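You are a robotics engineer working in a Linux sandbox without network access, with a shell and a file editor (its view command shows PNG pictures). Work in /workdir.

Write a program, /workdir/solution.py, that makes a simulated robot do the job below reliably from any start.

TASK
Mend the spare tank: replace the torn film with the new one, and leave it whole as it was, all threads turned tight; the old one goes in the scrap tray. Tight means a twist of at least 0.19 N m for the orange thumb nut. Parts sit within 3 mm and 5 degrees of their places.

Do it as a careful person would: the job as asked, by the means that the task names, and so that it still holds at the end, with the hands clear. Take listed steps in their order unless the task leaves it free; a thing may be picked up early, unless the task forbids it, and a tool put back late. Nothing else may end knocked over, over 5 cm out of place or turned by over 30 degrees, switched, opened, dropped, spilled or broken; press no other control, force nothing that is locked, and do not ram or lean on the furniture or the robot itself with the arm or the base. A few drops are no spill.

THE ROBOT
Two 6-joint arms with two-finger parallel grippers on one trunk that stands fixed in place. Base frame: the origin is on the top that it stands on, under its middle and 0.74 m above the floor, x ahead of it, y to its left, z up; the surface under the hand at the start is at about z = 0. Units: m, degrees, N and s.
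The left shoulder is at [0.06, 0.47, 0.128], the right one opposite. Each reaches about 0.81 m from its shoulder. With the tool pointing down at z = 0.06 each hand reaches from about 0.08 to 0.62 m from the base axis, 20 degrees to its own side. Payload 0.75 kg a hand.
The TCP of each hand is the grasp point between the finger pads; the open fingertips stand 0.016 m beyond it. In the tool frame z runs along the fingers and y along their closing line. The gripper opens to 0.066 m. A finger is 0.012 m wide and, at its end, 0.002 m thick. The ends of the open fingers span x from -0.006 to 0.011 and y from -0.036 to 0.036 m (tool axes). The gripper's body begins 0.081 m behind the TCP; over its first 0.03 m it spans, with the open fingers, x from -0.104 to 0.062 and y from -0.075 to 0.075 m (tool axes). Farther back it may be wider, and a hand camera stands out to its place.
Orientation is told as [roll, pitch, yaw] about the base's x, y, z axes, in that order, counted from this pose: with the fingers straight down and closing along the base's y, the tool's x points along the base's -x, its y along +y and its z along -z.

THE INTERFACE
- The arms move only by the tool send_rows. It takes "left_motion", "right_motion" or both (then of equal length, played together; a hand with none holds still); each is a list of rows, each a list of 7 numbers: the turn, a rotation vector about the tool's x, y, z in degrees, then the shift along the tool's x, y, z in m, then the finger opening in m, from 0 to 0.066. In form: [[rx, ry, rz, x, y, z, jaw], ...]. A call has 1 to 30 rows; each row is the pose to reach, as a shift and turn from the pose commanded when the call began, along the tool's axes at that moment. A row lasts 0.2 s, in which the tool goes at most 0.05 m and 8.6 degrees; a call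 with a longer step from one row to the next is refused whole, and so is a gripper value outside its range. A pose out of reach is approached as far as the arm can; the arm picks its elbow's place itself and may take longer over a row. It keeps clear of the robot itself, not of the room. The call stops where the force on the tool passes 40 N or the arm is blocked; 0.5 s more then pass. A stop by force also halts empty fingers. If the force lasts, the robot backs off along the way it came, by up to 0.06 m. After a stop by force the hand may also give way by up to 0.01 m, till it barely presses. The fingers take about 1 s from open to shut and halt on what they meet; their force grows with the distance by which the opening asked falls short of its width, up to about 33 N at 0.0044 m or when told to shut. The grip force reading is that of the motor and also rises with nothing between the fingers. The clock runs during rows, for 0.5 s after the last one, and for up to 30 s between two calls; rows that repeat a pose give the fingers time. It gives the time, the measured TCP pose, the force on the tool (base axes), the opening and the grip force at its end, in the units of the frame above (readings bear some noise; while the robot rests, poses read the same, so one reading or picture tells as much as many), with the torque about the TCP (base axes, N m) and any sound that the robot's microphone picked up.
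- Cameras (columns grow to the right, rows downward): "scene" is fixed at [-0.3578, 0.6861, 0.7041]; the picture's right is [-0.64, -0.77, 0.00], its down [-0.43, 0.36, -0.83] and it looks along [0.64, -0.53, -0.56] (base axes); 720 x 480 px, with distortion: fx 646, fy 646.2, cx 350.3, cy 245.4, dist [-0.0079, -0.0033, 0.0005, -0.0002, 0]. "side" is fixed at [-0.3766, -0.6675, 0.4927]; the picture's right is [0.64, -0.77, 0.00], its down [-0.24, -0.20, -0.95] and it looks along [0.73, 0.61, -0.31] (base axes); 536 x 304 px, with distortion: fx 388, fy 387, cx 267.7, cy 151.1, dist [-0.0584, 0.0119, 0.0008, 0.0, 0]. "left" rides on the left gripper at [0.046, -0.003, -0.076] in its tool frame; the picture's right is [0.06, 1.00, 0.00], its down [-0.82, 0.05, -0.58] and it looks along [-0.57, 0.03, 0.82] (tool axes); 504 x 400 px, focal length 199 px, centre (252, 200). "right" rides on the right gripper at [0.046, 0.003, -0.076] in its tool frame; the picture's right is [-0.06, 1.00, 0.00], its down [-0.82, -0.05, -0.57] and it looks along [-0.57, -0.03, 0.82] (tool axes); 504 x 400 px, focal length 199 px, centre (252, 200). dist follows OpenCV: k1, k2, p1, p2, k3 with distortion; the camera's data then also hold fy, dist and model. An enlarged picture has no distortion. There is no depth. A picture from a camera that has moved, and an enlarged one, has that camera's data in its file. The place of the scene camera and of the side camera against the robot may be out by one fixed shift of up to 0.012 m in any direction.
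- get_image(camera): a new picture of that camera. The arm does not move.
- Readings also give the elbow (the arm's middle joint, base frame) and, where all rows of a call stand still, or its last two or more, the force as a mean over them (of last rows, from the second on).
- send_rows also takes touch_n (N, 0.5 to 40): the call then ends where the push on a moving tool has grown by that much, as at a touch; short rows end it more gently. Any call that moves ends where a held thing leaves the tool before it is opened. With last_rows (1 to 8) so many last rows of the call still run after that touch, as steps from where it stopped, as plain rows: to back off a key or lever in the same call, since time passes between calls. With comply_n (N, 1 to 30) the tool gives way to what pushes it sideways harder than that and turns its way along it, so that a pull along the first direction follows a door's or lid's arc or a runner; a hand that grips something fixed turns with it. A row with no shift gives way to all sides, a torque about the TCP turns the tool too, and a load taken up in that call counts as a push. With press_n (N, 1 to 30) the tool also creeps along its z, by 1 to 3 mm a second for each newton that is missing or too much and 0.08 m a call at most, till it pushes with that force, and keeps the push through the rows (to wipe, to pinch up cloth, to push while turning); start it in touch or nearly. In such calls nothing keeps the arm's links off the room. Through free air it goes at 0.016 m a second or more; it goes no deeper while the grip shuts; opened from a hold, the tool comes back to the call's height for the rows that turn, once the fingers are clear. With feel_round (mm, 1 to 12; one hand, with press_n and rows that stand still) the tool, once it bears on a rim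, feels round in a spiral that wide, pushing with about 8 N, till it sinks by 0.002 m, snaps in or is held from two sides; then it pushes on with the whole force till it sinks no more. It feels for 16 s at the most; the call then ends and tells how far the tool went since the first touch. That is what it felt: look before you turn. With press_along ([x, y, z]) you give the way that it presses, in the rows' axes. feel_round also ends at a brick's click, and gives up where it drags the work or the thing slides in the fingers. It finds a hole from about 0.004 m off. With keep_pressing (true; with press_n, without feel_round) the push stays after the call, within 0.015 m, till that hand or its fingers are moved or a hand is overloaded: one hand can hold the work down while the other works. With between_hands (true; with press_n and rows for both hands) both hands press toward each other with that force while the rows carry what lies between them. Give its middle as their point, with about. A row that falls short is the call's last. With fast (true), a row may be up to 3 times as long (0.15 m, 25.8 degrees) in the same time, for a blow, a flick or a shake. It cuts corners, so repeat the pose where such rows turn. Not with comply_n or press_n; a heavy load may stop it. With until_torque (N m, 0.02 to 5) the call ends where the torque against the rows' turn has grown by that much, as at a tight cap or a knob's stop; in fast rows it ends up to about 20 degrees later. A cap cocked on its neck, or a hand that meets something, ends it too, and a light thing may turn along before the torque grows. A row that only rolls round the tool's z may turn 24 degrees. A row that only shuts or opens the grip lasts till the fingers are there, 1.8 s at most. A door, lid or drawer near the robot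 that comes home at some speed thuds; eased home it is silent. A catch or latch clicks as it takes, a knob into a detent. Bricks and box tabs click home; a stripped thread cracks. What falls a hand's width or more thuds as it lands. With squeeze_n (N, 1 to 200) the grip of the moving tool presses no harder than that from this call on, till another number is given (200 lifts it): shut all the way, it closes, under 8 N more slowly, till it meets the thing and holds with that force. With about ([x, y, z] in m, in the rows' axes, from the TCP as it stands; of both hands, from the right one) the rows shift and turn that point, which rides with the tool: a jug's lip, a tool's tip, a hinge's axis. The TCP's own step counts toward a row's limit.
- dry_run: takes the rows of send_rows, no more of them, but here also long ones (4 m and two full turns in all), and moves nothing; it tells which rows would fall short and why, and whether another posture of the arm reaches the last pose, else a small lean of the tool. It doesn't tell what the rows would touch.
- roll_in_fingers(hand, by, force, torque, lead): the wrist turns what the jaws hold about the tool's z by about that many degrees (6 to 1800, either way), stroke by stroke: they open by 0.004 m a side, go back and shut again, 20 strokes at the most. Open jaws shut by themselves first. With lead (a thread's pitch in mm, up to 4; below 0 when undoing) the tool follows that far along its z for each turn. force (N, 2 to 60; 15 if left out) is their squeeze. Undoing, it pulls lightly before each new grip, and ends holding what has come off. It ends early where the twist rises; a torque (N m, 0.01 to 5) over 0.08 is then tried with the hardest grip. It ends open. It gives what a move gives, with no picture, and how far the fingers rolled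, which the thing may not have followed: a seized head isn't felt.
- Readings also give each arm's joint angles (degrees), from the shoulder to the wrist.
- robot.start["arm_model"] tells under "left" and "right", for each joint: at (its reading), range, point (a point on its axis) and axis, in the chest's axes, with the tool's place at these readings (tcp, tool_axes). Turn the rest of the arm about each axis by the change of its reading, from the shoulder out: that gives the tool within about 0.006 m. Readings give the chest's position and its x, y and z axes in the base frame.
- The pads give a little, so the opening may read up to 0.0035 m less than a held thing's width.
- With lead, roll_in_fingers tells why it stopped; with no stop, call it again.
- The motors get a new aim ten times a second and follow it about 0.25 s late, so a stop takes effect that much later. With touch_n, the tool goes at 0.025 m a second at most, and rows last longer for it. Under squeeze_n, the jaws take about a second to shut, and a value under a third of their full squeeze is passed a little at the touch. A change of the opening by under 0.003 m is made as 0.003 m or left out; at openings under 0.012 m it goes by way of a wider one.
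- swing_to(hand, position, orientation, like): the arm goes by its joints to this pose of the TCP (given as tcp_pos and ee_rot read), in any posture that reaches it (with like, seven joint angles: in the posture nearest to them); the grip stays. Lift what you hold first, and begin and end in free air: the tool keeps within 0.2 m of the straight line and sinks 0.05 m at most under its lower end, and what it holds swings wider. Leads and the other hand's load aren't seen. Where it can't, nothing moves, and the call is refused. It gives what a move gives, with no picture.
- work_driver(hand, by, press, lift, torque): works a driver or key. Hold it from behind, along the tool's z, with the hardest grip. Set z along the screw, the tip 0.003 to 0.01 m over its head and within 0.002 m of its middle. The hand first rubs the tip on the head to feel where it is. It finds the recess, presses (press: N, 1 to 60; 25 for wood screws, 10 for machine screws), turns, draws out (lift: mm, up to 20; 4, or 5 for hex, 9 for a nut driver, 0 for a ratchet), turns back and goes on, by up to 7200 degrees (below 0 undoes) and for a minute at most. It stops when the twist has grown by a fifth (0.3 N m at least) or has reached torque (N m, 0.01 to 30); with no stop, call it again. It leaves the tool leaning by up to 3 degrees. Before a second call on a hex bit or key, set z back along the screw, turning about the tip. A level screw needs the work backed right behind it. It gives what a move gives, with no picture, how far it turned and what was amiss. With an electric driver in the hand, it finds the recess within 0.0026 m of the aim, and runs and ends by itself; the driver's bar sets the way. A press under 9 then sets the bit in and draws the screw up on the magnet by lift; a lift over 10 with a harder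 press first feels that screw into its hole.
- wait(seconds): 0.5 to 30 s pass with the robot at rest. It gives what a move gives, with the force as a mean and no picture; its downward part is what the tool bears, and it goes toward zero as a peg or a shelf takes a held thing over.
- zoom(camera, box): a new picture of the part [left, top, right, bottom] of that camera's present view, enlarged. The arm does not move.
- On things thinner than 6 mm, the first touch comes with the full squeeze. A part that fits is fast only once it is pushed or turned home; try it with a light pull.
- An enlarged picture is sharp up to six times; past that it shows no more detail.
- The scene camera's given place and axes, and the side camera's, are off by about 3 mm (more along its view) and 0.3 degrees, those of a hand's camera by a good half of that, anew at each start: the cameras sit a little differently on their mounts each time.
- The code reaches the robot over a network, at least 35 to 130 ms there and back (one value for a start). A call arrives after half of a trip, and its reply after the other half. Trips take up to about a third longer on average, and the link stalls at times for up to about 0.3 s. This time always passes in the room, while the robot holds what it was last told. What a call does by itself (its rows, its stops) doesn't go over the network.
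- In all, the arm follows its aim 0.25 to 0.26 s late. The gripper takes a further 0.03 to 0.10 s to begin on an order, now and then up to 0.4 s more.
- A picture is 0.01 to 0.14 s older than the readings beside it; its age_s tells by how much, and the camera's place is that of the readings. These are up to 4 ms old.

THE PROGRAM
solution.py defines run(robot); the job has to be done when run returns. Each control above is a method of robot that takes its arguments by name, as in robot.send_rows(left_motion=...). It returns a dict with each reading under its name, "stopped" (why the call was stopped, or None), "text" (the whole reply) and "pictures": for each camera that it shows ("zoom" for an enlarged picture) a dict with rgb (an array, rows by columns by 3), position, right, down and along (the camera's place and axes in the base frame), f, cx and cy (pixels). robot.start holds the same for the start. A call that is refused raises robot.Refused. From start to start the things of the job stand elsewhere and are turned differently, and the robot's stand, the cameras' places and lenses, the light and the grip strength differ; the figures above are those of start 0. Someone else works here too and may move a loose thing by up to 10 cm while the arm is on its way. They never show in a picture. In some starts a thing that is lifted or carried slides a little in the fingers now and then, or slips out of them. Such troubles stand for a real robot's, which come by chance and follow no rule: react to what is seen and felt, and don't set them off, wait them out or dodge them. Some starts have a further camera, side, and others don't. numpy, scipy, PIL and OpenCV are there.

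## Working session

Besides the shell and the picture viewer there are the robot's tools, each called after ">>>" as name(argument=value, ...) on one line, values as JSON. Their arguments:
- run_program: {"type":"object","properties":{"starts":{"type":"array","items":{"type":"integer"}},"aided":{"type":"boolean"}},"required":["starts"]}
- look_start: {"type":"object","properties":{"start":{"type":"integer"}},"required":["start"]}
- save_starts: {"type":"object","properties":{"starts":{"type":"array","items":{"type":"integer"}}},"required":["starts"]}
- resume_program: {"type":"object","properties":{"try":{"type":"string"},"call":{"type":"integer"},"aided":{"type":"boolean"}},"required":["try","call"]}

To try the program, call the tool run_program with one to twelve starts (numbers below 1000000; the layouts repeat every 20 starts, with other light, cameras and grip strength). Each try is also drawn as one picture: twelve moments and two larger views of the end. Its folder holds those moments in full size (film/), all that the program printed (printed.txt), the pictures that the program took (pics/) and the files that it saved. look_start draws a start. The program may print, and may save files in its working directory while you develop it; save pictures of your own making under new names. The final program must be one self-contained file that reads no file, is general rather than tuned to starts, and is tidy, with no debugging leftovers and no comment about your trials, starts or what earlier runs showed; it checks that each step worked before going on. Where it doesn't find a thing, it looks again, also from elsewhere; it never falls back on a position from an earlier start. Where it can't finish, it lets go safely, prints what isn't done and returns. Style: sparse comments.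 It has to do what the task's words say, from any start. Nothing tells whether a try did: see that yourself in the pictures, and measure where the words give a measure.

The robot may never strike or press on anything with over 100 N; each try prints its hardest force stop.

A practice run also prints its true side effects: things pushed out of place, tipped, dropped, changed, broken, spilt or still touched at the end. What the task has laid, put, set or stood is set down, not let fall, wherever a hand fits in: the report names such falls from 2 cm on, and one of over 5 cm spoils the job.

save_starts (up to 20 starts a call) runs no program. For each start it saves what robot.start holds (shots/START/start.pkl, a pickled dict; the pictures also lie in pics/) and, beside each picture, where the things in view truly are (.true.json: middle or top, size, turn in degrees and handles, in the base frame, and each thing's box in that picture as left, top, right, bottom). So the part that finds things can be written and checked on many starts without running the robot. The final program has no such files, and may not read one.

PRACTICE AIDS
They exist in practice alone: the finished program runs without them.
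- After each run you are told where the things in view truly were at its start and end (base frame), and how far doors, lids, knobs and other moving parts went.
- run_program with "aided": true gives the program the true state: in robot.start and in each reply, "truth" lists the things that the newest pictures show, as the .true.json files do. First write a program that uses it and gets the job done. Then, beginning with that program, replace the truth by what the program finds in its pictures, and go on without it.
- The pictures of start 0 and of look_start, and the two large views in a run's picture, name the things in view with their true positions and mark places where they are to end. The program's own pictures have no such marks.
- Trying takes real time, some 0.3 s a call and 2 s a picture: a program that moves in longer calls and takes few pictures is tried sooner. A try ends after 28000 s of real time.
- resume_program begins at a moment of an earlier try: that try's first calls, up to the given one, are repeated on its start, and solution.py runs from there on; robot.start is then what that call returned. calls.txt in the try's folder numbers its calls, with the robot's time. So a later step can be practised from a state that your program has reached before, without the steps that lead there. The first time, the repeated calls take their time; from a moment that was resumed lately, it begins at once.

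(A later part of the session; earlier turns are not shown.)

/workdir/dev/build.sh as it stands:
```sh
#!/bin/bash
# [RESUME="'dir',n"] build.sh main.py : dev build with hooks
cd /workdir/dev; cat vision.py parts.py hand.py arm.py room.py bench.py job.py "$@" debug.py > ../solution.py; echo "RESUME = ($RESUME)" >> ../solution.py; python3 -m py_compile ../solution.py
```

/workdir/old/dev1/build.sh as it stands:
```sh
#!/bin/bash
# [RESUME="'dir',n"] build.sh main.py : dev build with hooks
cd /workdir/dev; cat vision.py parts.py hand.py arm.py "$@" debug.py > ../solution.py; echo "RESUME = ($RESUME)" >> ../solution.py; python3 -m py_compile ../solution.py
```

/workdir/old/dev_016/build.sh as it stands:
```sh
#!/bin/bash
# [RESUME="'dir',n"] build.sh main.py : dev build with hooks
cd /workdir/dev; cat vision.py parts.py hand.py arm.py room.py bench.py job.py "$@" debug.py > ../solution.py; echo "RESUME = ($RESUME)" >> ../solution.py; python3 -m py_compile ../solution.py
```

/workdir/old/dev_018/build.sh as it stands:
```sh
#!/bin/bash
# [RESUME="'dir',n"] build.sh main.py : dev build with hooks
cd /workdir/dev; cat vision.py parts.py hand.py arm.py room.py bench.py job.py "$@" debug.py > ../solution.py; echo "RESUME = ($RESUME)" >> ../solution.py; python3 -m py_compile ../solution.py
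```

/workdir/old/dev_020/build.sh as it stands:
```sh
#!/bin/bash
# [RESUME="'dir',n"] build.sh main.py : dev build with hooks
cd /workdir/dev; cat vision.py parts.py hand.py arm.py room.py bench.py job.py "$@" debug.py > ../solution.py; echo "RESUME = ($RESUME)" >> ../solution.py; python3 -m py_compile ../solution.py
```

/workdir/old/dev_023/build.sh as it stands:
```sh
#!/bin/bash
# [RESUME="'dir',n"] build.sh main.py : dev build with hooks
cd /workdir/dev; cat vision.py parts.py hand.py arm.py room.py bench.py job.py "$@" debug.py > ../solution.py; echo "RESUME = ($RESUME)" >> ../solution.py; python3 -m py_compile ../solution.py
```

>>> run_program(starts=[204,205,206,207,208,209,210,211,212,213,214,215], aided=false)

```text
start 204: the program ran to its end; ended at 1346 s after 743 calls; force stops 0; side effects: none; picture: runs/025_start204/film.png
truly, at the start (base frame, m): new film middle [0.258, -0.429, 0.017], turned 95.0 degrees; red gasket middle [0.14, 0.01, 0.021], turned -90.0 degrees; black tank rim middle [0.14, 0.01, 0.025], turned -90.0 degrees; orange thumb nut middle [0.091, 0.086, 0.042], turned -90.0 degrees; orange thumb nut middle [0.091, -0.065, 0.042], turned -90.0 degrees; orange thumb nut middle [0.188, 0.086, 0.042], turned -90.0 degrees; orange thumb nut middle [0.188, -0.065, 0.042], turned -90.0 degrees; torn film middle [0.14, 0.01, 0.018], turned -90.0 degrees; scrap top [0.265, 0.38, 0.004], turned -90.0 degrees; leaflet middle [0.379, -0.01, 0.133], turned -94.0 degrees; wooden rest middle [0.25, -0.33, 0.004], turned -90.0 degrees; steel bottom plate middle [0.14, 0.01, 0.024], turned -90.0 degrees; scrap tray middle [0.265, 0.38, 0.015], turned -90.0 degrees
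truly, at the end (base frame, m): new film middle [0.14, 0.01, 0.018], turned 89.0 degrees; red gasket middle [0.139, 0.011, 0.021], turned -90.0 degrees; black tank rim middle [0.14, 0.01, 0.025], turned -90.0 degrees; orange thumb nut middle [0.092, 0.086, 0.042], turned 98.0 degrees; orange thumb nut middle [0.091, -0.065, 0.042], turned -26.0 degrees; orange thumb nut middle [0.189, 0.085, 0.042], turned -102.0 degrees; orange thumb nut middle [0.188, -0.066, 0.042], turned -171.0 degrees; torn film middle [0.266, 0.378, 0.014], turned -91.0 degrees; scrap top [0.265, 0.38, 0.004], turned -90.0 degrees; wooden rest middle [0.25, -0.33, 0.004], turned -90.0 degrees; scrap tray middle [0.265, 0.38, 0.015], turned -90.0 degrees; leaflet middle [0.379, -0.01, 0.133], turned -94.0 degrees; steel bottom plate middle [0.14, 0.01, 0.024], turned -90.0 degrees
The tank is mended and the torn film lies in the scrap tray.

start 205: the program ran to its end; ended at 1348 s after 714 calls; force stops 0; side effects: none; picture: runs/025_start205/film.png
truly, at the start (base frame, m): new film middle [0.051, -0.244, 0.01], turned 167.0 degrees; red gasket middle [0.14, -0.04, 0.021], turned -90.0 degrees; black tank rim middle [0.14, -0.04, 0.025], turned -90.0 degrees; orange thumb nut middle [0.091, 0.036, 0.042], turned -90.0 degrees; orange thumb nut middle [0.092, -0.115, 0.042], turned -90.0 degrees; orange thumb nut middle [0.188, 0.036, 0.042], turned -90.0 degrees; orange thumb nut middle [0.189, -0.115, 0.042], turned -90.0 degrees; torn film middle [0.14, -0.04, 0.018], turned -90.0 degrees; scrap top [0.265, 0.33, 0.004], turned -90.0 degrees; leaflet middle [0.401, -0.053, 0.133], turned -93.0 degrees; steel bottom plate middle [0.14, -0.04, 0.024],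 turned -90.0 degrees; wooden rest middle [0.25, -0.38, 0.004], turned -90.0 degrees; scrap tray middle [0.265, 0.33, 0.015], turned -90.0 degrees
truly, at the end (base frame, m): new film middle [0.14, -0.04, 0.018], turned 90.0 degrees; red gasket middle [0.14, -0.04, 0.021], turned -90.0 degrees; black tank rim middle [0.139, -0.04, 0.025], turned -90.0 degrees; orange thumb nut middle [0.092, 0.036, 0.042], turned 135.0 degrees; orange thumb nut middle [0.091, -0.115, 0.042], turned -53.0 degrees; orange thumb nut middle [0.189, 0.035, 0.042], turned -92.0 degrees; orange thumb nut middle [0.188, -0.116, 0.042], turned -76.0 degrees; torn film middle [0.268, 0.33, 0.014], turned -90.0 degrees; scrap top [0.265, 0.33, 0.004], turned -90.0 degrees; scrap tray middle [0.265, 0.33, 0.015], turned -90.0 degrees; wooden rest middle [0.25, -0.38, 0.004], turned -90.0 degrees; steel bottom plate middle [0.14, -0.04, 0.024], turned -90.0 degrees; leaflet middle [0.401, -0.053, 0.133], turned -93.0 degrees
Trying again: the nut is not where it was.
The tank is mended and the torn film lies in the scrap tray.

start 206: the program ran to its end; ended at 1495 s after 806 calls; force stops 0; side effects: none; picture: runs/025_start206/film.png
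truly, at the start (base frame, m): new film middle [0.049, -0.204, 0.01], turned 10.0 degrees; red gasket middle [0.14, 0.06, 0.021], turned -90.0 degrees; black tank rim middle [0.14, 0.06, 0.025], turned -90.0 degrees; orange thumb nut middle [0.091, 0.136, 0.042], turned -90.0 degrees; orange thumb nut middle [0.091, -0.015, 0.042], turned -90.0 degrees; orange thumb nut middle [0.188, 0.136, 0.042], turned -90.0 degrees; orange thumb nut middle [0.188, -0.015, 0.042], turned -90.0 degrees; torn film middle [0.14, 0.06, 0.018], turned -90.0 degrees; scrap top [0.265, 0.43, 0.004], turned -90.0 degrees; leaflet middle [0.393, 0.063, 0.133], turned -93.0 degrees; steel bottom plate middle [0.14, 0.06, 0.024], turned -90.0 degrees; scrap tray middle [0.265, 0.43, 0.015], turned -90.0 degrees; wooden rest middle [0.25, -0.28, 0.004], turned -90.0 degrees
truly, at the end (base frame, m): new film middle [0.14, 0.06, 0.018], turned -91.0 degrees; red gasket middle [0.14, 0.061, 0.021], turned -90.0 degrees; black tank rim middle [0.14, 0.061, 0.025], turned -90.0 degrees; orange thumb nut middle [0.092, 0.136, 0.042], turned -135.0 degrees; orange thumb nut middle [0.091, -0.015, 0.042], turned -168.0 degrees; orange thumb nut middle [0.189, 0.135, 0.042], turned -88.0 degrees; orange thumb nut middle [0.188, -0.016, 0.042], turned 19.0 degrees; torn film middle [0.264, 0.428, 0.014], turned -90.0 degrees; scrap top [0.265, 0.43, 0.004], turned -90.0 degrees; wooden rest middle [0.25, -0.28, 0.004], turned -90.0 degrees; scrap tray middle [0.265, 0.43, 0.015], turned -90.0 degrees; leaflet middle [0.393, 0.063, 0.133], turned -93.0 degrees; steel bottom plate middle [0.14, 0.06, 0.024], turned -90.0 degrees
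The tank is mended and the torn film lies in the scrap tray.

start 207: the program ran to its end; ended at 1425 s after 790 calls; force stops 0; side effects: none; picture: runs/025_start207/film.png
truly, at the start (base frame, m): new film middle [0.287, -0.284, 0.018], turned -75.0 degrees; red gasket middle [0.24, 0.11, 0.021], turned -90.0 degrees; black tank rim middle [0.24, 0.11, 0.025], turned -90.0 degrees; orange thumb nut middle [0.191, 0.186, 0.042], turned -90.0 degrees; orange thumb nut middle [0.191, 0.035, 0.042], turned -90.0 degrees; orange thumb nut middle [0.288, 0.186, 0.042], turned -90.0 degrees; orange thumb nut middle [0.288, 0.035, 0.042], turned -90.0 degrees; torn film middle [0.24, 0.11, 0.018], turned -90.0 degrees; scrap top [0.365, 0.48, 0.004], turned -90.0 degrees; steel bottom plate middle [0.24, 0.11, 0.024], turned -90.0 degrees; leaflet middle [0.463, 0.113, 0.133], turned -91.0 degrees; wooden rest middle [0.324, -0.297, 0.004], turned -109.0 degrees; scrap tray middle [0.365, 0.48, 0.015], turned -90.0 degrees
truly, at the end (base frame, m): new film middle [0.239, 0.11, 0.018], turned -90.0 degrees; red gasket middle [0.239, 0.111, 0.021], turned -90.0 degrees; black tank rim middle [0.24, 0.111, 0.025], turned -90.0 degrees; orange thumb nut middle [0.192, 0.186, 0.042], turned 121.0 degrees; orange thumb nut middle [0.191, 0.035, 0.042], turned -137.0 degrees; orange thumb nut middle [0.289, 0.185, 0.042], turned -131.0 degrees; orange thumb nut middle [0.288, 0.034, 0.042], turned -148.0 degrees; torn film middle [0.364, 0.475, 0.014], turned -91.0 degrees; scrap top [0.365, 0.48, 0.004], turned -90.0 degrees; wooden rest middle [0.324, -0.297, 0.004], turned -109.0 degrees; scrap tray middle [0.365, 0.48, 0.015],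 turned -90.0 degrees; steel bottom plate middle [0.24, 0.11, 0.024], turned -90.0 degrees; leaflet middle [0.463, 0.113, 0.133], turned -91.0 degrees
Trying again: the nut slipped out of the fingers.
Trying again: something is in the way of the nut.
The tank is mended and the torn film lies in the scrap tray.

start 208: the program ran to its end; ended at 1098 s after 498 calls; force stops 0; side effects: none; picture: runs/025_start208/film.png
truly, at the start (base frame, m): new film middle [0.264, -0.312, 0.015], turned -25.0 degrees; red gasket middle [0.14, 0.11, 0.021], turned -90.0 degrees; black tank rim middle [0.14, 0.11, 0.025], turned -90.0 degrees; orange thumb nut middle [0.091, 0.186, 0.042], turned -90.0 degrees; orange thumb nut middle [0.091, 0.035, 0.042], turned -90.0 degrees; orange thumb nut middle [0.188, 0.186, 0.042], turned -90.0 degrees; orange thumb nut middle [0.188, 0.035, 0.042], turned -90.0 degrees; torn film middle [0.14, 0.11, 0.018], turned -90.0 degrees; scrap top [0.265, 0.48, 0.004], turned -90.0 degrees; scrap tray middle [0.265, 0.48, 0.015], turned -90.0 degrees; leaflet middle [0.383, 0.105, 0.133], turned -90.0 degrees; wooden rest middle [0.183, -0.256, 0.004], turned -93.0 degrees; steel bottom plate middle [0.14, 0.11, 0.024], turned -90.0 degrees
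truly, at the end (base frame, m): new film middle [0.264, -0.312, 0.015], turned -25.0 degrees; red gasket middle [-0.098, 0.254, 0.029], turned -90.0 degrees; black tank rim middle [-0.099, 0.253, 0.01], turned -89.0 degrees; orange thumb nut middle [-0.163, 0.055, 0.008], turned -70.0 degrees; orange thumb nut middle [0.126, -0.069, 0.008], turned 168.0 degrees; orange thumb nut middle [-0.164, 0.117, 0.008], turned -130.0 degrees; orange thumb nut middle [-0.098, 0.102, 0.008], turned -138.0 degrees; torn film middle [0.14, 0.11, 0.018], turned -91.0 degrees; scrap top [0.265, 0.48, 0.004], turned -90.0 degrees; wooden rest middle [0.183, -0.256, 0.004], turned -93.0 degrees; scrap tray middle [0.265, 0.48, 0.015], turned -90.0 degrees; leaflet middle [0.383, 0.105, 0.133], turned -90.0 degrees; steel bottom plate middle [0.14, 0.11, 0.024], turned -90.0 degrees
Trying again: the left arm has no clear way.
Trying again: the left arm has no clear way.
Trying again: the left arm has no clear way.
Trying again: the left arm has no clear way.
Trying again: the left arm has no clear way.
Trying again: the left arm has no clear way.
Trying again: the left arm has no clear way.
Trying again: there is no room for the torn film.
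Trying again: the left arm has no clear way.
Trying again: there is no room for the torn film.
Trying again: the left arm has no clear way.
Trying again: the left arm has no clear way.
Stopped: the torn film keeps getting away. Not done: scrapping the torn film, laying the new film, putting the gasket back, putting the rim back, tightening the nuts, clearing the hands.

start 209: the program ran to its end; ended at 74 s after 41 calls; force stops 0; side effects: none; picture: runs/025_start209/film.png
truly, at the start (base frame, m): new film middle [0.103, -0.219, 0.01], turned -11.0 degrees; red gasket middle [0.14, 0.06, 0.021], turned -90.0 degrees; black tank rim middle [0.14, 0.06, 0.025], turned -90.0 degrees; orange thumb nut middle [0.091, 0.136, 0.042], turned -90.0 degrees; orange thumb nut middle [0.091, -0.015, 0.042], turned -90.0 degrees; orange thumb nut middle [0.188, 0.136, 0.042], turned -90.0 degrees; orange thumb nut middle [0.188, -0.015, 0.042], turned -90.0 degrees; torn film middle [0.14, 0.06, 0.018], turned -90.0 degrees; scrap top [0.265, 0.43, 0.004], turned -90.0 degrees; leaflet middle [0.354, 0.039, 0.133], turned -89.0 degrees; steel bottom plate middle [0.14, 0.06, 0.024], turned -90.0 degrees; scrap tray middle [0.265, 0.43, 0.015], turned -90.0 degrees; wooden rest middle [0.25, -0.28, 0.004], turned -90.0 degrees
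truly, at the end (base frame, m): new film middle [0.103, -0.219, 0.01], turned -11.0 degrees; red gasket middle [0.14, 0.06, 0.021], turned -90.0 degrees; black tank rim middle [0.14, 0.06, 0.025], turned -90.0 degrees; orange thumb nut middle [0.091, 0.136, 0.042], turned -90.0 degrees; orange thumb nut middle [0.091, -0.015, 0.042], turned -90.0 degrees; orange thumb nut middle [0.188, 0.136, 0.042], turned -90.0 degrees; orange thumb nut middle [0.188, -0.015, 0.042], turned -90.0 degrees; torn film middle [0.14, 0.06, 0.018], turned -90.0 degrees; scrap top [0.265, 0.43, 0.004], turned -90.0 degrees; wooden rest middle [0.25, -0.28, 0.004], turned -90.0 degrees; scrap tray middle [0.265, 0.43, 0.015], turned -90.0 degrees; steel bottom plate middle [0.14, 0.06, 0.024], turned -90.0 degrees; leaflet middle [0.354, 0.039, 0.133], turned -89.0 degrees
Stopped: the tray was not found. Not done: finding the parts, taking the nuts off, taking the rim off, taking the gasket off, scrapping the torn film, laying the new film, putting the gasket back, putting the rim back, tightening the nuts, clearing the hands.

start 210: the program ran to its end; ended at 1273 s after 690 calls; force stops 0; side effects: none; picture: runs/025_start210/film.png
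truly, at the start (base frame, m): new film middle [0.366, -0.274, 0.018], turned 106.0 degrees; red gasket middle [0.24, 0.06, 0.021], turned -90.0 degrees; black tank rim middle [0.24, 0.06, 0.025], turned -90.0 degrees; orange thumb nut middle [0.191, 0.136, 0.042], turned -90.0 degrees; orange thumb nut middle [0.192, -0.015, 0.042], turned -90.0 degrees; orange thumb nut middle [0.288, 0.136, 0.042], turned -90.0 degrees; orange thumb nut middle [0.289, -0.015, 0.042], turned -90.0 degrees; torn film middle [0.24, 0.06, 0.018], turned -90.0 degrees; scrap top [0.365, 0.43, 0.004], turned -90.0 degrees; leaflet middle [0.444, 0.068, 0.133], turned -91.0 degrees; steel bottom plate middle [0.24, 0.06, 0.024], turned -90.0 degrees; scrap tray middle [0.365, 0.43, 0.015], turned -90.0 degrees; wooden rest middle [0.322, -0.277, 0.004], turned -83.0 degrees
truly, at the end (base frame, m): new film middle [0.24, 0.06, 0.018], turned 90.0 degrees; red gasket middle [0.239, 0.06, 0.021], turned -90.0 degrees; black tank rim middle [0.239, 0.06, 0.025], turned -90.0 degrees; orange thumb nut middle [0.191, 0.136, 0.042], turned -115.0 degrees; orange thumb nut middle [0.191, -0.015, 0.042], turned -110.0 degrees; orange thumb nut middle [0.288, 0.135, 0.042], turned -73.0 degrees; orange thumb nut middle [0.288, -0.016, 0.042], turned -146.0 degrees; torn film middle [0.366, 0.429, 0.014], turned -90.0 degrees; scrap top [0.365, 0.43, 0.004], turned -90.0 degrees; wooden rest middle [0.322, -0.277, 0.004], turned -83.0 degrees; scrap tray middle [0.365, 0.43, 0.015], turned -90.0 degrees; steel bottom plate middle [0.24, 0.06, 0.024], turned -90.0 degrees; leaflet middle [0.444, 0.068, 0.133], turned -91.0 degrees
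Trying again: the nut is not where it was.
The tank is mended and the torn film lies in the scrap tray.

start 211: the program ran to its end; ended at 1444 s after 786 calls; force stops 0; side effects: none; picture: runs/025_start211/film.png
truly, at the start (base frame, m): new film middle [0.144, -0.212, 0.01], turned 172.0 degrees; red gasket middle [0.24, 0.06, 0.021], turned -90.0 degrees; black tank rim middle [0.24, 0.06, 0.025], turned -90.0 degrees; orange thumb nut middle [0.191, 0.136, 0.042], turned -90.0 degrees; orange thumb nut middle [0.192, -0.015, 0.042], turned -90.0 degrees; orange thumb nut middle [0.288, 0.136, 0.042], turned -90.0 degrees; orange thumb nut middle [0.289, -0.015, 0.042], turned -90.0 degrees; torn film middle [0.24, 0.06, 0.018], turned -90.0 degrees; scrap top [0.365, 0.43, 0.004], turned -90.0 degrees; scrap tray middle [0.365, 0.43, 0.015], turned -90.0 degrees; steel bottom plate middle [0.24, 0.06, 0.024], turned -90.0 degrees; leaflet middle [0.503, 0.06, 0.133], turned -90.0 degrees; wooden rest middle [0.35, -0.28, 0.004], turned -90.0 degrees
truly, at the end (base frame, m): new film middle [0.239, 0.061, 0.018], turned 90.0 degrees; red gasket middle [0.24, 0.061, 0.021], turned -90.0 degrees; black tank rim middle [0.24, 0.06, 0.025], turned -90.0 degrees; orange thumb nut middle [0.191, 0.136, 0.042], turned -88.0 degrees; orange thumb nut middle [0.191, -0.015, 0.042], turned -124.0 degrees; orange thumb nut middle [0.288, 0.135, 0.042], turned -120.0 degrees; orange thumb nut middle [0.288, -0.016, 0.042], turned -164.0 degrees; torn film middle [0.366, 0.432, 0.014], turned -89.0 degrees; scrap top [0.365, 0.43, 0.004], turned -90.0 degrees; wooden rest middle [0.35, -0.28, 0.004], turned -90.0 degrees; scrap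 tray middle [0.365, 0.43, 0.015], turned -90.0 degrees; steel bottom plate middle [0.24, 0.06, 0.024], turned -90.0 degrees; leaflet middle [0.503, 0.06, 0.133], turned -90.0 degrees
Trying again: the nut slipped out of the fingers.
The tank is mended and the torn film lies in the scrap tray.

start 212: the program ran to its end; ended at 1316 s after 711 calls; force stops 0; side effects: none; picture: runs/025_start212/film.png
truly, at the start (base frame, m): new film middle [0.227, -0.219, 0.01], turned 7.0 degrees; red gasket middle [0.29, 0.01, 0.021], turned -90.0 degrees; black tank rim middle [0.29, 0.01, 0.025], turned -90.0 degrees; orange thumb nut middle [0.241, 0.086, 0.042], turned -90.0 degrees; orange thumb nut middle [0.241, -0.065, 0.042], turned -90.0 degrees; orange thumb nut middle [0.338, 0.086, 0.042], turned -90.0 degrees; orange thumb nut middle [0.338, -0.065, 0.042], turned -90.0 degrees; torn film middle [0.29, 0.01, 0.018], turned -90.0 degrees; scrap top [0.415, 0.38, 0.004], turned -90.0 degrees; steel bottom plate middle [0.29, 0.01, 0.024], turned -90.0 degrees; leaflet middle [0.54, -0.019, 0.133], turned -87.0 degrees; wooden rest middle [0.4, -0.33, 0.004], turned -90.0 degrees; scrap tray middle [0.415, 0.38, 0.015], turned -90.0 degrees
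truly, at the end (base frame, m): new film middle [0.29, 0.01, 0.018], turned -90.0 degrees; red gasket middle [0.29, 0.011, 0.021], turned -90.0 degrees; black tank rim middle [0.29, 0.011, 0.025], turned -90.0 degrees; orange thumb nut middle [0.242, 0.086, 0.042], turned -133.0 degrees; orange thumb nut middle [0.241, -0.065, 0.042], turned -107.0 degrees; orange thumb nut middle [0.339, 0.085, 0.042], turned -137.0 degrees; orange thumb nut middle [0.338, -0.066, 0.042], turned 158.0 degrees; torn film middle [0.417, 0.38, 0.014], turned -90.0 degrees; scrap top [0.415, 0.38, 0.004], turned -90.0 degrees; wooden rest middle [0.4, -0.33, 0.004], turned -90.0 degrees; scrap tray middle [0.415, 0.38, 0.015], turned -90.0 degrees; steel bottom plate middle [0.29, 0.01, 0.024], turned -90.0 degrees
The tank is mended and the torn film lies in the scrap tray.

start 213: the program ran to its end; ended at 1324 s after 729 calls; force stops 0; side effects: none; picture: runs/025_start213/film.png
truly, at the start (base frame, m): new film middle [0.418, -0.237, 0.018], turned 143.0 degrees; red gasket middle [0.29, 0.11, 0.021], turned -90.0 degrees; black tank rim middle [0.29, 0.11, 0.025], turned -90.0 degrees; orange thumb nut middle [0.241, 0.186, 0.042], turned -90.0 degrees; orange thumb nut middle [0.241, 0.035, 0.042], turned -90.0 degrees; orange thumb nut middle [0.338, 0.186, 0.042], turned -90.0 degrees; orange thumb nut middle [0.338, 0.035, 0.042], turned -90.0 degrees; torn film middle [0.29, 0.11, 0.018], turned -90.0 degrees; scrap top [0.415, 0.48, 0.004], turned -90.0 degrees; steel bottom plate middle [0.29, 0.11, 0.024], turned -90.0 degrees; wooden rest middle [0.4, -0.23, 0.004], turned -90.0 degrees; leaflet middle [0.55, 0.111, 0.133], turned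 -92.0 degrees; scrap tray middle [0.415, 0.48, 0.015], turned -90.0 degrees
truly, at the end (base frame, m): new film middle [0.29, 0.111, 0.018], turned 90.0 degrees; red gasket middle [0.289, 0.111, 0.021], turned -90.0 degrees; black tank rim middle [0.289, 0.111, 0.025], turned -90.0 degrees; orange thumb nut middle [0.241, 0.186, 0.042], turned -94.0 degrees; orange thumb nut middle [0.241, 0.035, 0.042], turned -32.0 degrees; orange thumb nut middle [0.338, 0.186, 0.042], turned -112.0 degrees; orange thumb nut middle [0.338, 0.035, 0.042], turned 164.0 degrees; torn film middle [0.414, 0.478, 0.014], turned -91.0 degrees; scrap top [0.415, 0.48, 0.004], turned -90.0 degrees; wooden rest middle [0.4, -0.23, 0.004], turned -90.0 degrees; scrap tray middle [0.415, 0.48, 0.015], turned -90.0 degrees; steel bottom plate middle [0.29, 0.111, 0.024], turned -90.0 degrees; leaflet middle [0.55, 0.111, 0.133], turned -92.0 degrees
The tank is mended and the torn film lies in the scrap tray.

start 214: the program ran to its end; ended at 1409 s after 782 calls; force stops 0; side effects: none; picture: runs/025_start214/film.png
truly, at the start (base frame, m): new film middle [0.152, -0.276, 0.01], turned -38.0 degrees; red gasket middle [0.19, 0.06, 0.021], turned -90.0 degrees; black tank rim middle [0.19, 0.06, 0.025], turned -90.0 degrees; orange thumb nut middle [0.141, 0.136, 0.042], turned -90.0 degrees; orange thumb nut middle [0.142, -0.015, 0.042], turned -90.0 degrees; orange thumb nut middle [0.238, 0.136, 0.042], turned -90.0 degrees; orange thumb nut middle [0.239, -0.015, 0.042], turned -90.0 degrees; torn film middle [0.19, 0.06, 0.018], turned -90.0 degrees; scrap top [0.315, 0.43, 0.004], turned -90.0 degrees; leaflet middle [0.451, 0.064, 0.133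], turned -88.0 degrees; steel bottom plate middle [0.19, 0.06, 0.024], turned -90.0 degrees; wooden rest middle [0.3, -0.28, 0.004], turned -90.0 degrees; scrap tray middle [0.315, 0.43, 0.015], turned -90.0 degrees
truly, at the end (base frame, m): new film middle [0.19, 0.06, 0.018], turned -90.0 degrees; red gasket middle [0.19, 0.06, 0.021], turned -90.0 degrees; black tank rim middle [0.19, 0.061, 0.025], turned -90.0 degrees; orange thumb nut middle [0.142, 0.136, 0.042], turned -144.0 degrees; orange thumb nut middle [0.141, -0.015, 0.042], turned -114.0 degrees; orange thumb nut middle [0.239, 0.136, 0.042], turned -139.0 degrees; orange thumb nut middle [0.238, -0.015, 0.042], turned -151.0 degrees; torn film middle [0.316, 0.433, 0.014], turned -88.0 degrees; scrap top [0.315, 0.43, 0.004], turned -90.0 degrees; wooden rest middle [0.3, -0.28, 0.004], turned -90.0 degrees; scrap tray middle [0.315, 0.43, 0.015], turned -90.0 degrees; steel bottom plate middle [0.19, 0.06, 0.024], turned -90.0 degrees; leaflet middle [0.451, 0.064, 0.133], turned -88.0 degrees
The tank is mended and the torn film lies in the scrap tray.

start 215: the program ran to its end; ended at 1332 s after 744 calls; force stops 0; side effects: none; picture: runs/025_start215/film.png
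truly, at the start (base frame, m): new film middle [0.229, -0.33, 0.016], turned -29.0 degrees; red gasket middle [0.19, 0.06, 0.021], turned -90.0 degrees; black tank rim middle [0.19, 0.06, 0.025], turned -90.0 degrees; orange thumb nut middle [0.141, 0.136, 0.042], turned -90.0 degrees; orange thumb nut middle [0.142, -0.015, 0.042], turned -90.0 degrees; orange thumb nut middle [0.238, 0.136, 0.042], turned -90.0 degrees; orange thumb nut middle [0.239, -0.015, 0.042], turned -90.0 degrees; torn film middle [0.19, 0.06, 0.018], turned -90.0 degrees; scrap top [0.315, 0.43, 0.004], turned -90.0 degrees; leaflet middle [0.397, 0.045, 0.133], turned -97.0 degrees; wooden rest middle [0.315, -0.286, 0.004], turned -108.0 degrees; steel bottom plate middle [0.19, 0.06, 0.024], turned -90.0 degrees; scrap tray middle [0.315, 0.43, 0.015], turned -90.0 degrees
truly, at the end (base frame, m): new film middle [0.19, 0.06, 0.018], turned -90.0 degrees; red gasket middle [0.189, 0.06, 0.021], turned -90.0 degrees; black tank rim middle [0.19, 0.059, 0.025], turned -90.0 degrees; orange thumb nut middle [0.141, 0.135, 0.042], turned -159.0 degrees; orange thumb nut middle [0.141, -0.016, 0.042], turned -152.0 degrees; orange thumb nut middle [0.238, 0.135, 0.042], turned -104.0 degrees; orange thumb nut middle [0.238, -0.016, 0.042], turned -61.0 degrees; torn film middle [0.313, 0.43, 0.014], turned -90.0 degrees; scrap top [0.315, 0.43, 0.004], turned -90.0 degrees; wooden rest middle [0.315, -0.286, 0.004], turned -108.0 degrees; scrap tray middle [0.315, 0.43, 0.015], turned -90.0 degrees; steel bottom plate middle [0.19, 0.059, 0.024], turned -90.0 degrees; leaflet middle [0.397, 0.045, 0.133], turned -97.0 degrees
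The tank is mended and the torn film lies in the scrap tray.
```

View /workdir/runs/025_start208/film.png

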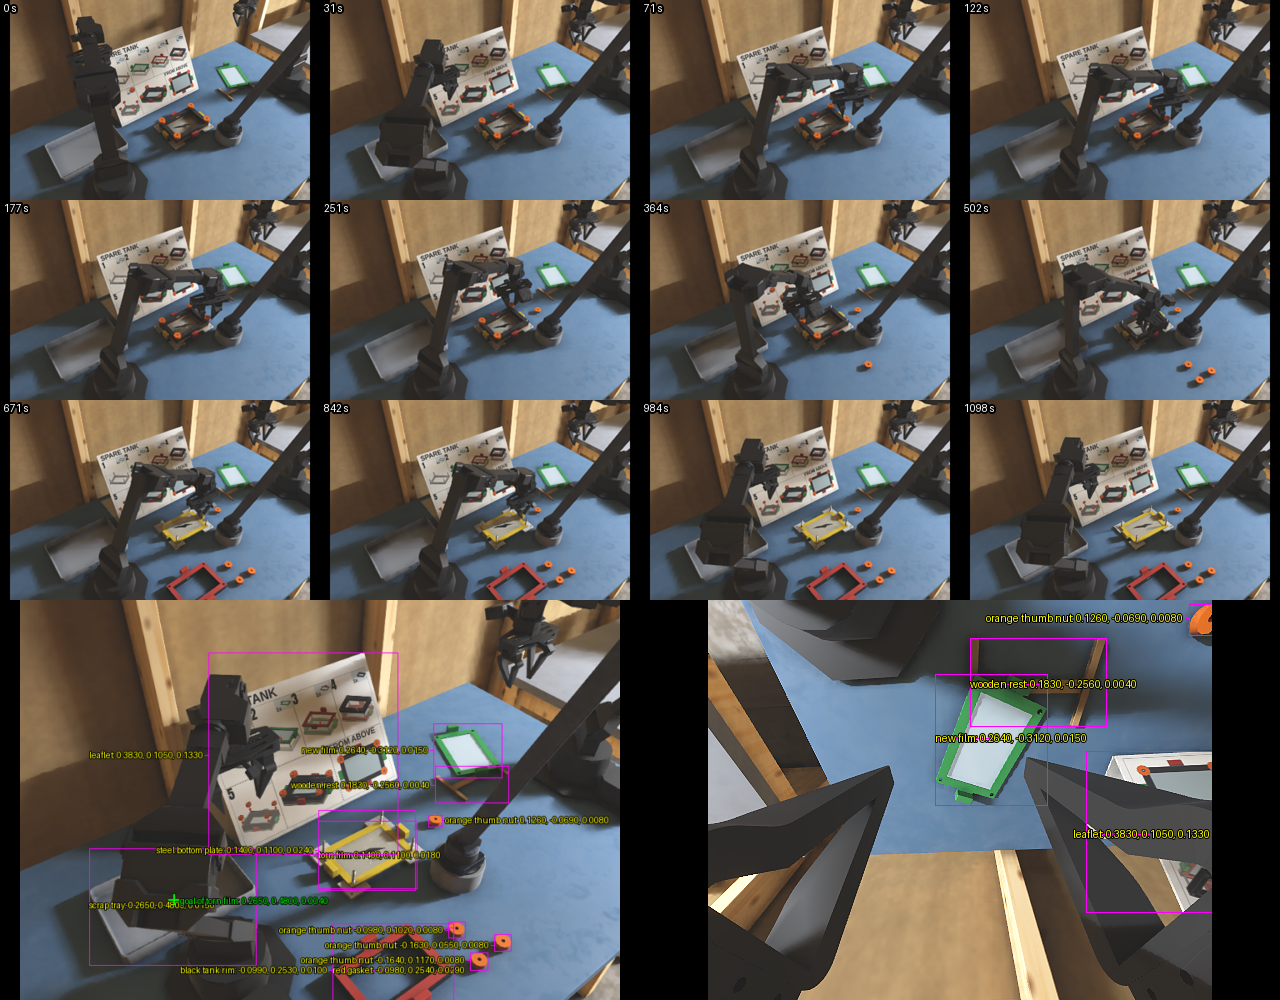

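```bash
cd /workdir; dev/build.sh; ls runs/025_start209 runs/025_start209/pics | head -60; head -c 1500 runs/025_start209/calls.txt
```

```text
runs/025_start209:
calls.txt
film
film.png
pics
printed.txt
solution.py

runs/025_start209/pics:
000_left.json
000_left.png
000_right.json
000_right.png
000_scene.json
000_scene.png
000_side.json
000_side.png
003_zoom.json
003_zoom.png
007_zoom.json
007_zoom.png
008_scene.json
008_scene.png
009_side.json
009_side.png
011_left.json
011_left.png
014_left.json
014_left.png
015_scene.json
015_scene.png
016_side.json
016_side.png
017_left.json
017_left.png
018_right.json
018_right.png
022_right.json
022_right.png
026_left.json
026_left.png
030_right.json
030_right.png
033_left.json
033_left.png
038_right.json
038_right.png
042_left.json
042_left.png
046_right.json
046_right.png
050_left.json
050_left.png
1 2.4 s send_rows
2 3.9 s send_rows
3 4.0 s zoom
4 5.8 s send_rows
5 9.2 s send_rows
6 9.3 s zoom
7 9.4 s get_image
8 9.6 s get_image
9 12.4 s send_rows
10 12.5 s get_image
11 15.7 s send_rows
12 15.7 s get_image
13 18.8 s get_image
14 18.9 s get_image
15 19.0 s get_image
16 19.1 s get_image
17 23.3 s send_rows
18 27.9 s send_rows
19 28.0 s get_image
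20 32.8 s send_rows
21 37.2 s send_rows
22 37.3 s get_image
23 42.2 s send_rows
24 44.5 s send_rows
25 44.5 s get_image
26 47.2 s send_rows
27 49.4 s send_rows
28 49.5 s get_image
29 52.1 s send_rows
30 54.7 s send_rows
31 54.8 s get_image
32 57.8 s send_rows
33 60.4 s send_rows
34 60.5 s get_image
35 63.5 s send_rows
36 65.9 s send_rows
37 66.0 s get_image
38 68.8 s send_rows
39 71.2 s send_rows
40 71.3 s get_image
41 74.0 s send_rows
```

>>> run_program(starts=[208,209], aided=true)

```text
start 208: the program ran to its end; ended at 3227 s after 2088 calls; force stops 0; side effects: none; picture: runs/026_start208/film.png
truly, at the start (base frame, m): new film middle [0.264, -0.312, 0.015], turned -25.0 degrees; red gasket middle [0.14, 0.11, 0.021], turned -90.0 degrees; black tank rim middle [0.14, 0.11, 0.025], turned -90.0 degrees; orange thumb nut middle [0.091, 0.186, 0.042], turned -90.0 degrees; orange thumb nut middle [0.091, 0.035, 0.042], turned -90.0 degrees; orange thumb nut middle [0.188, 0.186, 0.042], turned -90.0 degrees; orange thumb nut middle [0.188, 0.035, 0.042], turned -90.0 degrees; torn film middle [0.14, 0.11, 0.018], turned -90.0 degrees; scrap top [0.265, 0.48, 0.004], turned -90.0 degrees; scrap tray middle [0.265, 0.48, 0.015], turned -90.0 degrees; leaflet middle [0.383, 0.105, 0.133], turned -90.0 degrees; wooden rest middle [0.183, -0.256, 0.004], turned -93.0 degrees; steel bottom plate middle [0.14, 0.11, 0.024], turned -90.0 degrees
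truly, at the end (base frame, m): new film middle [0.264, -0.312, 0.015], turned -25.0 degrees; red gasket middle [-0.099, 0.254, 0.029], turned -91.0 degrees; black tank rim middle [-0.099, 0.254, 0.01], turned -90.0 degrees; orange thumb nut middle [-0.171, 0.11, 0.008], turned -129.0 degrees; orange thumb nut middle [0.127, -0.067, 0.008], turned 168.0 degrees; orange thumb nut middle [0.196, 0.313, 0.008], turned -68.0 degrees; orange thumb nut middle [-0.1, 0.102, 0.008], turned -78.0 degrees; torn film middle [-0.049, -0.177, 0.01], turned 91.0 degrees; scrap top [0.265, 0.48, 0.004], turned -90.0 degrees; wooden rest middle [0.183, -0.256, 0.004], turned -93.0 degrees; scrap tray middle [0.265, 0.48, 0.015], turned -90.0 degrees; leaflet middle [0.383, 0.105, 0.133], turned -90.0 degrees; steel bottom plate middle [0.14, 0.111, 0.024], turned -90.0 degrees
Trying again: the nut slipped out of the fingers.
Trying again: the torn film slipped out of the fingers.
Trying again: the torn film cannot be brought to lie well.
Trying again: the torn film cannot be brought to lie well.
Trying again: the torn film cannot be brought to lie well.
Trying again: the torn film slipped out of the fingers.
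Trying again: the torn film slipped out of the fingers.
Trying again: the torn film cannot be brought to lie well.
Trying again: the torn film cannot be brought to lie well.
Trying again: the torn film slipped out of the fingers.
Trying again: something is in the way of the torn film.
Trying again: something is in the way of the torn film.
Trying again: the torn film slipped out of the fingers.
Stopped: the torn film keeps getting away. Not done: scrapping the torn film, laying the new film, putting the gasket back, putting the rim back, tightening the nuts, clearing the hands.

start 209: the program ran to its end; ended at 76 s after 41 calls; force stops 0; side effects: none; picture: runs/026_start209/film.png
truly, at the start (base frame, m): new film middle [0.103, -0.219, 0.01], turned -11.0 degrees; red gasket middle [0.14, 0.06, 0.021], turned -90.0 degrees; black tank rim middle [0.14, 0.06, 0.025], turned -90.0 degrees; orange thumb nut middle [0.091, 0.136, 0.042], turned -90.0 degrees; orange thumb nut middle [0.091, -0.015, 0.042], turned -90.0 degrees; orange thumb nut middle [0.188, 0.136, 0.042], turned -90.0 degrees; orange thumb nut middle [0.188, -0.015, 0.042], turned -90.0 degrees; torn film middle [0.14, 0.06, 0.018], turned -90.0 degrees; scrap top [0.265, 0.43, 0.004], turned -90.0 degrees; leaflet middle [0.354, 0.039, 0.133], turned -89.0 degrees; steel bottom plate middle [0.14, 0.06, 0.024], turned -90.0 degrees; scrap tray middle [0.265, 0.43, 0.015], turned -90.0 degrees; wooden rest middle [0.25, -0.28, 0.004], turned -90.0 degrees
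truly, at the end (base frame, m): new film middle [0.103, -0.219, 0.01], turned -11.0 degrees; red gasket middle [0.14, 0.06, 0.021], turned -90.0 degrees; black tank rim middle [0.14, 0.06, 0.025], turned -90.0 degrees; orange thumb nut middle [0.091, 0.136, 0.042], turned -90.0 degrees; orange thumb nut middle [0.091, -0.015, 0.042], turned -90.0 degrees; orange thumb nut middle [0.188, 0.136, 0.042], turned -90.0 degrees; orange thumb nut middle [0.188, -0.015, 0.042], turned -90.0 degrees; torn film middle [0.14, 0.06, 0.018], turned -90.0 degrees; scrap top [0.265, 0.43, 0.004], turned -90.0 degrees; wooden rest middle [0.25, -0.28, 0.004], turned -90.0 degrees; scrap tray middle [0.265, 0.43, 0.015], turned -90.0 degrees; steel bottom plate middle [0.14, 0.06, 0.024], turned -90.0 degrees; leaflet middle [0.354, 0.039, 0.133], turned -89.0 degrees
Stopped: the tray was not found. Not done: finding the parts, taking the nuts off, taking the rim off, taking the gasket off, scrapping the torn film, laying the new film, putting the gasket back, putting the rim back, tightening the nuts, clearing the hands.
```

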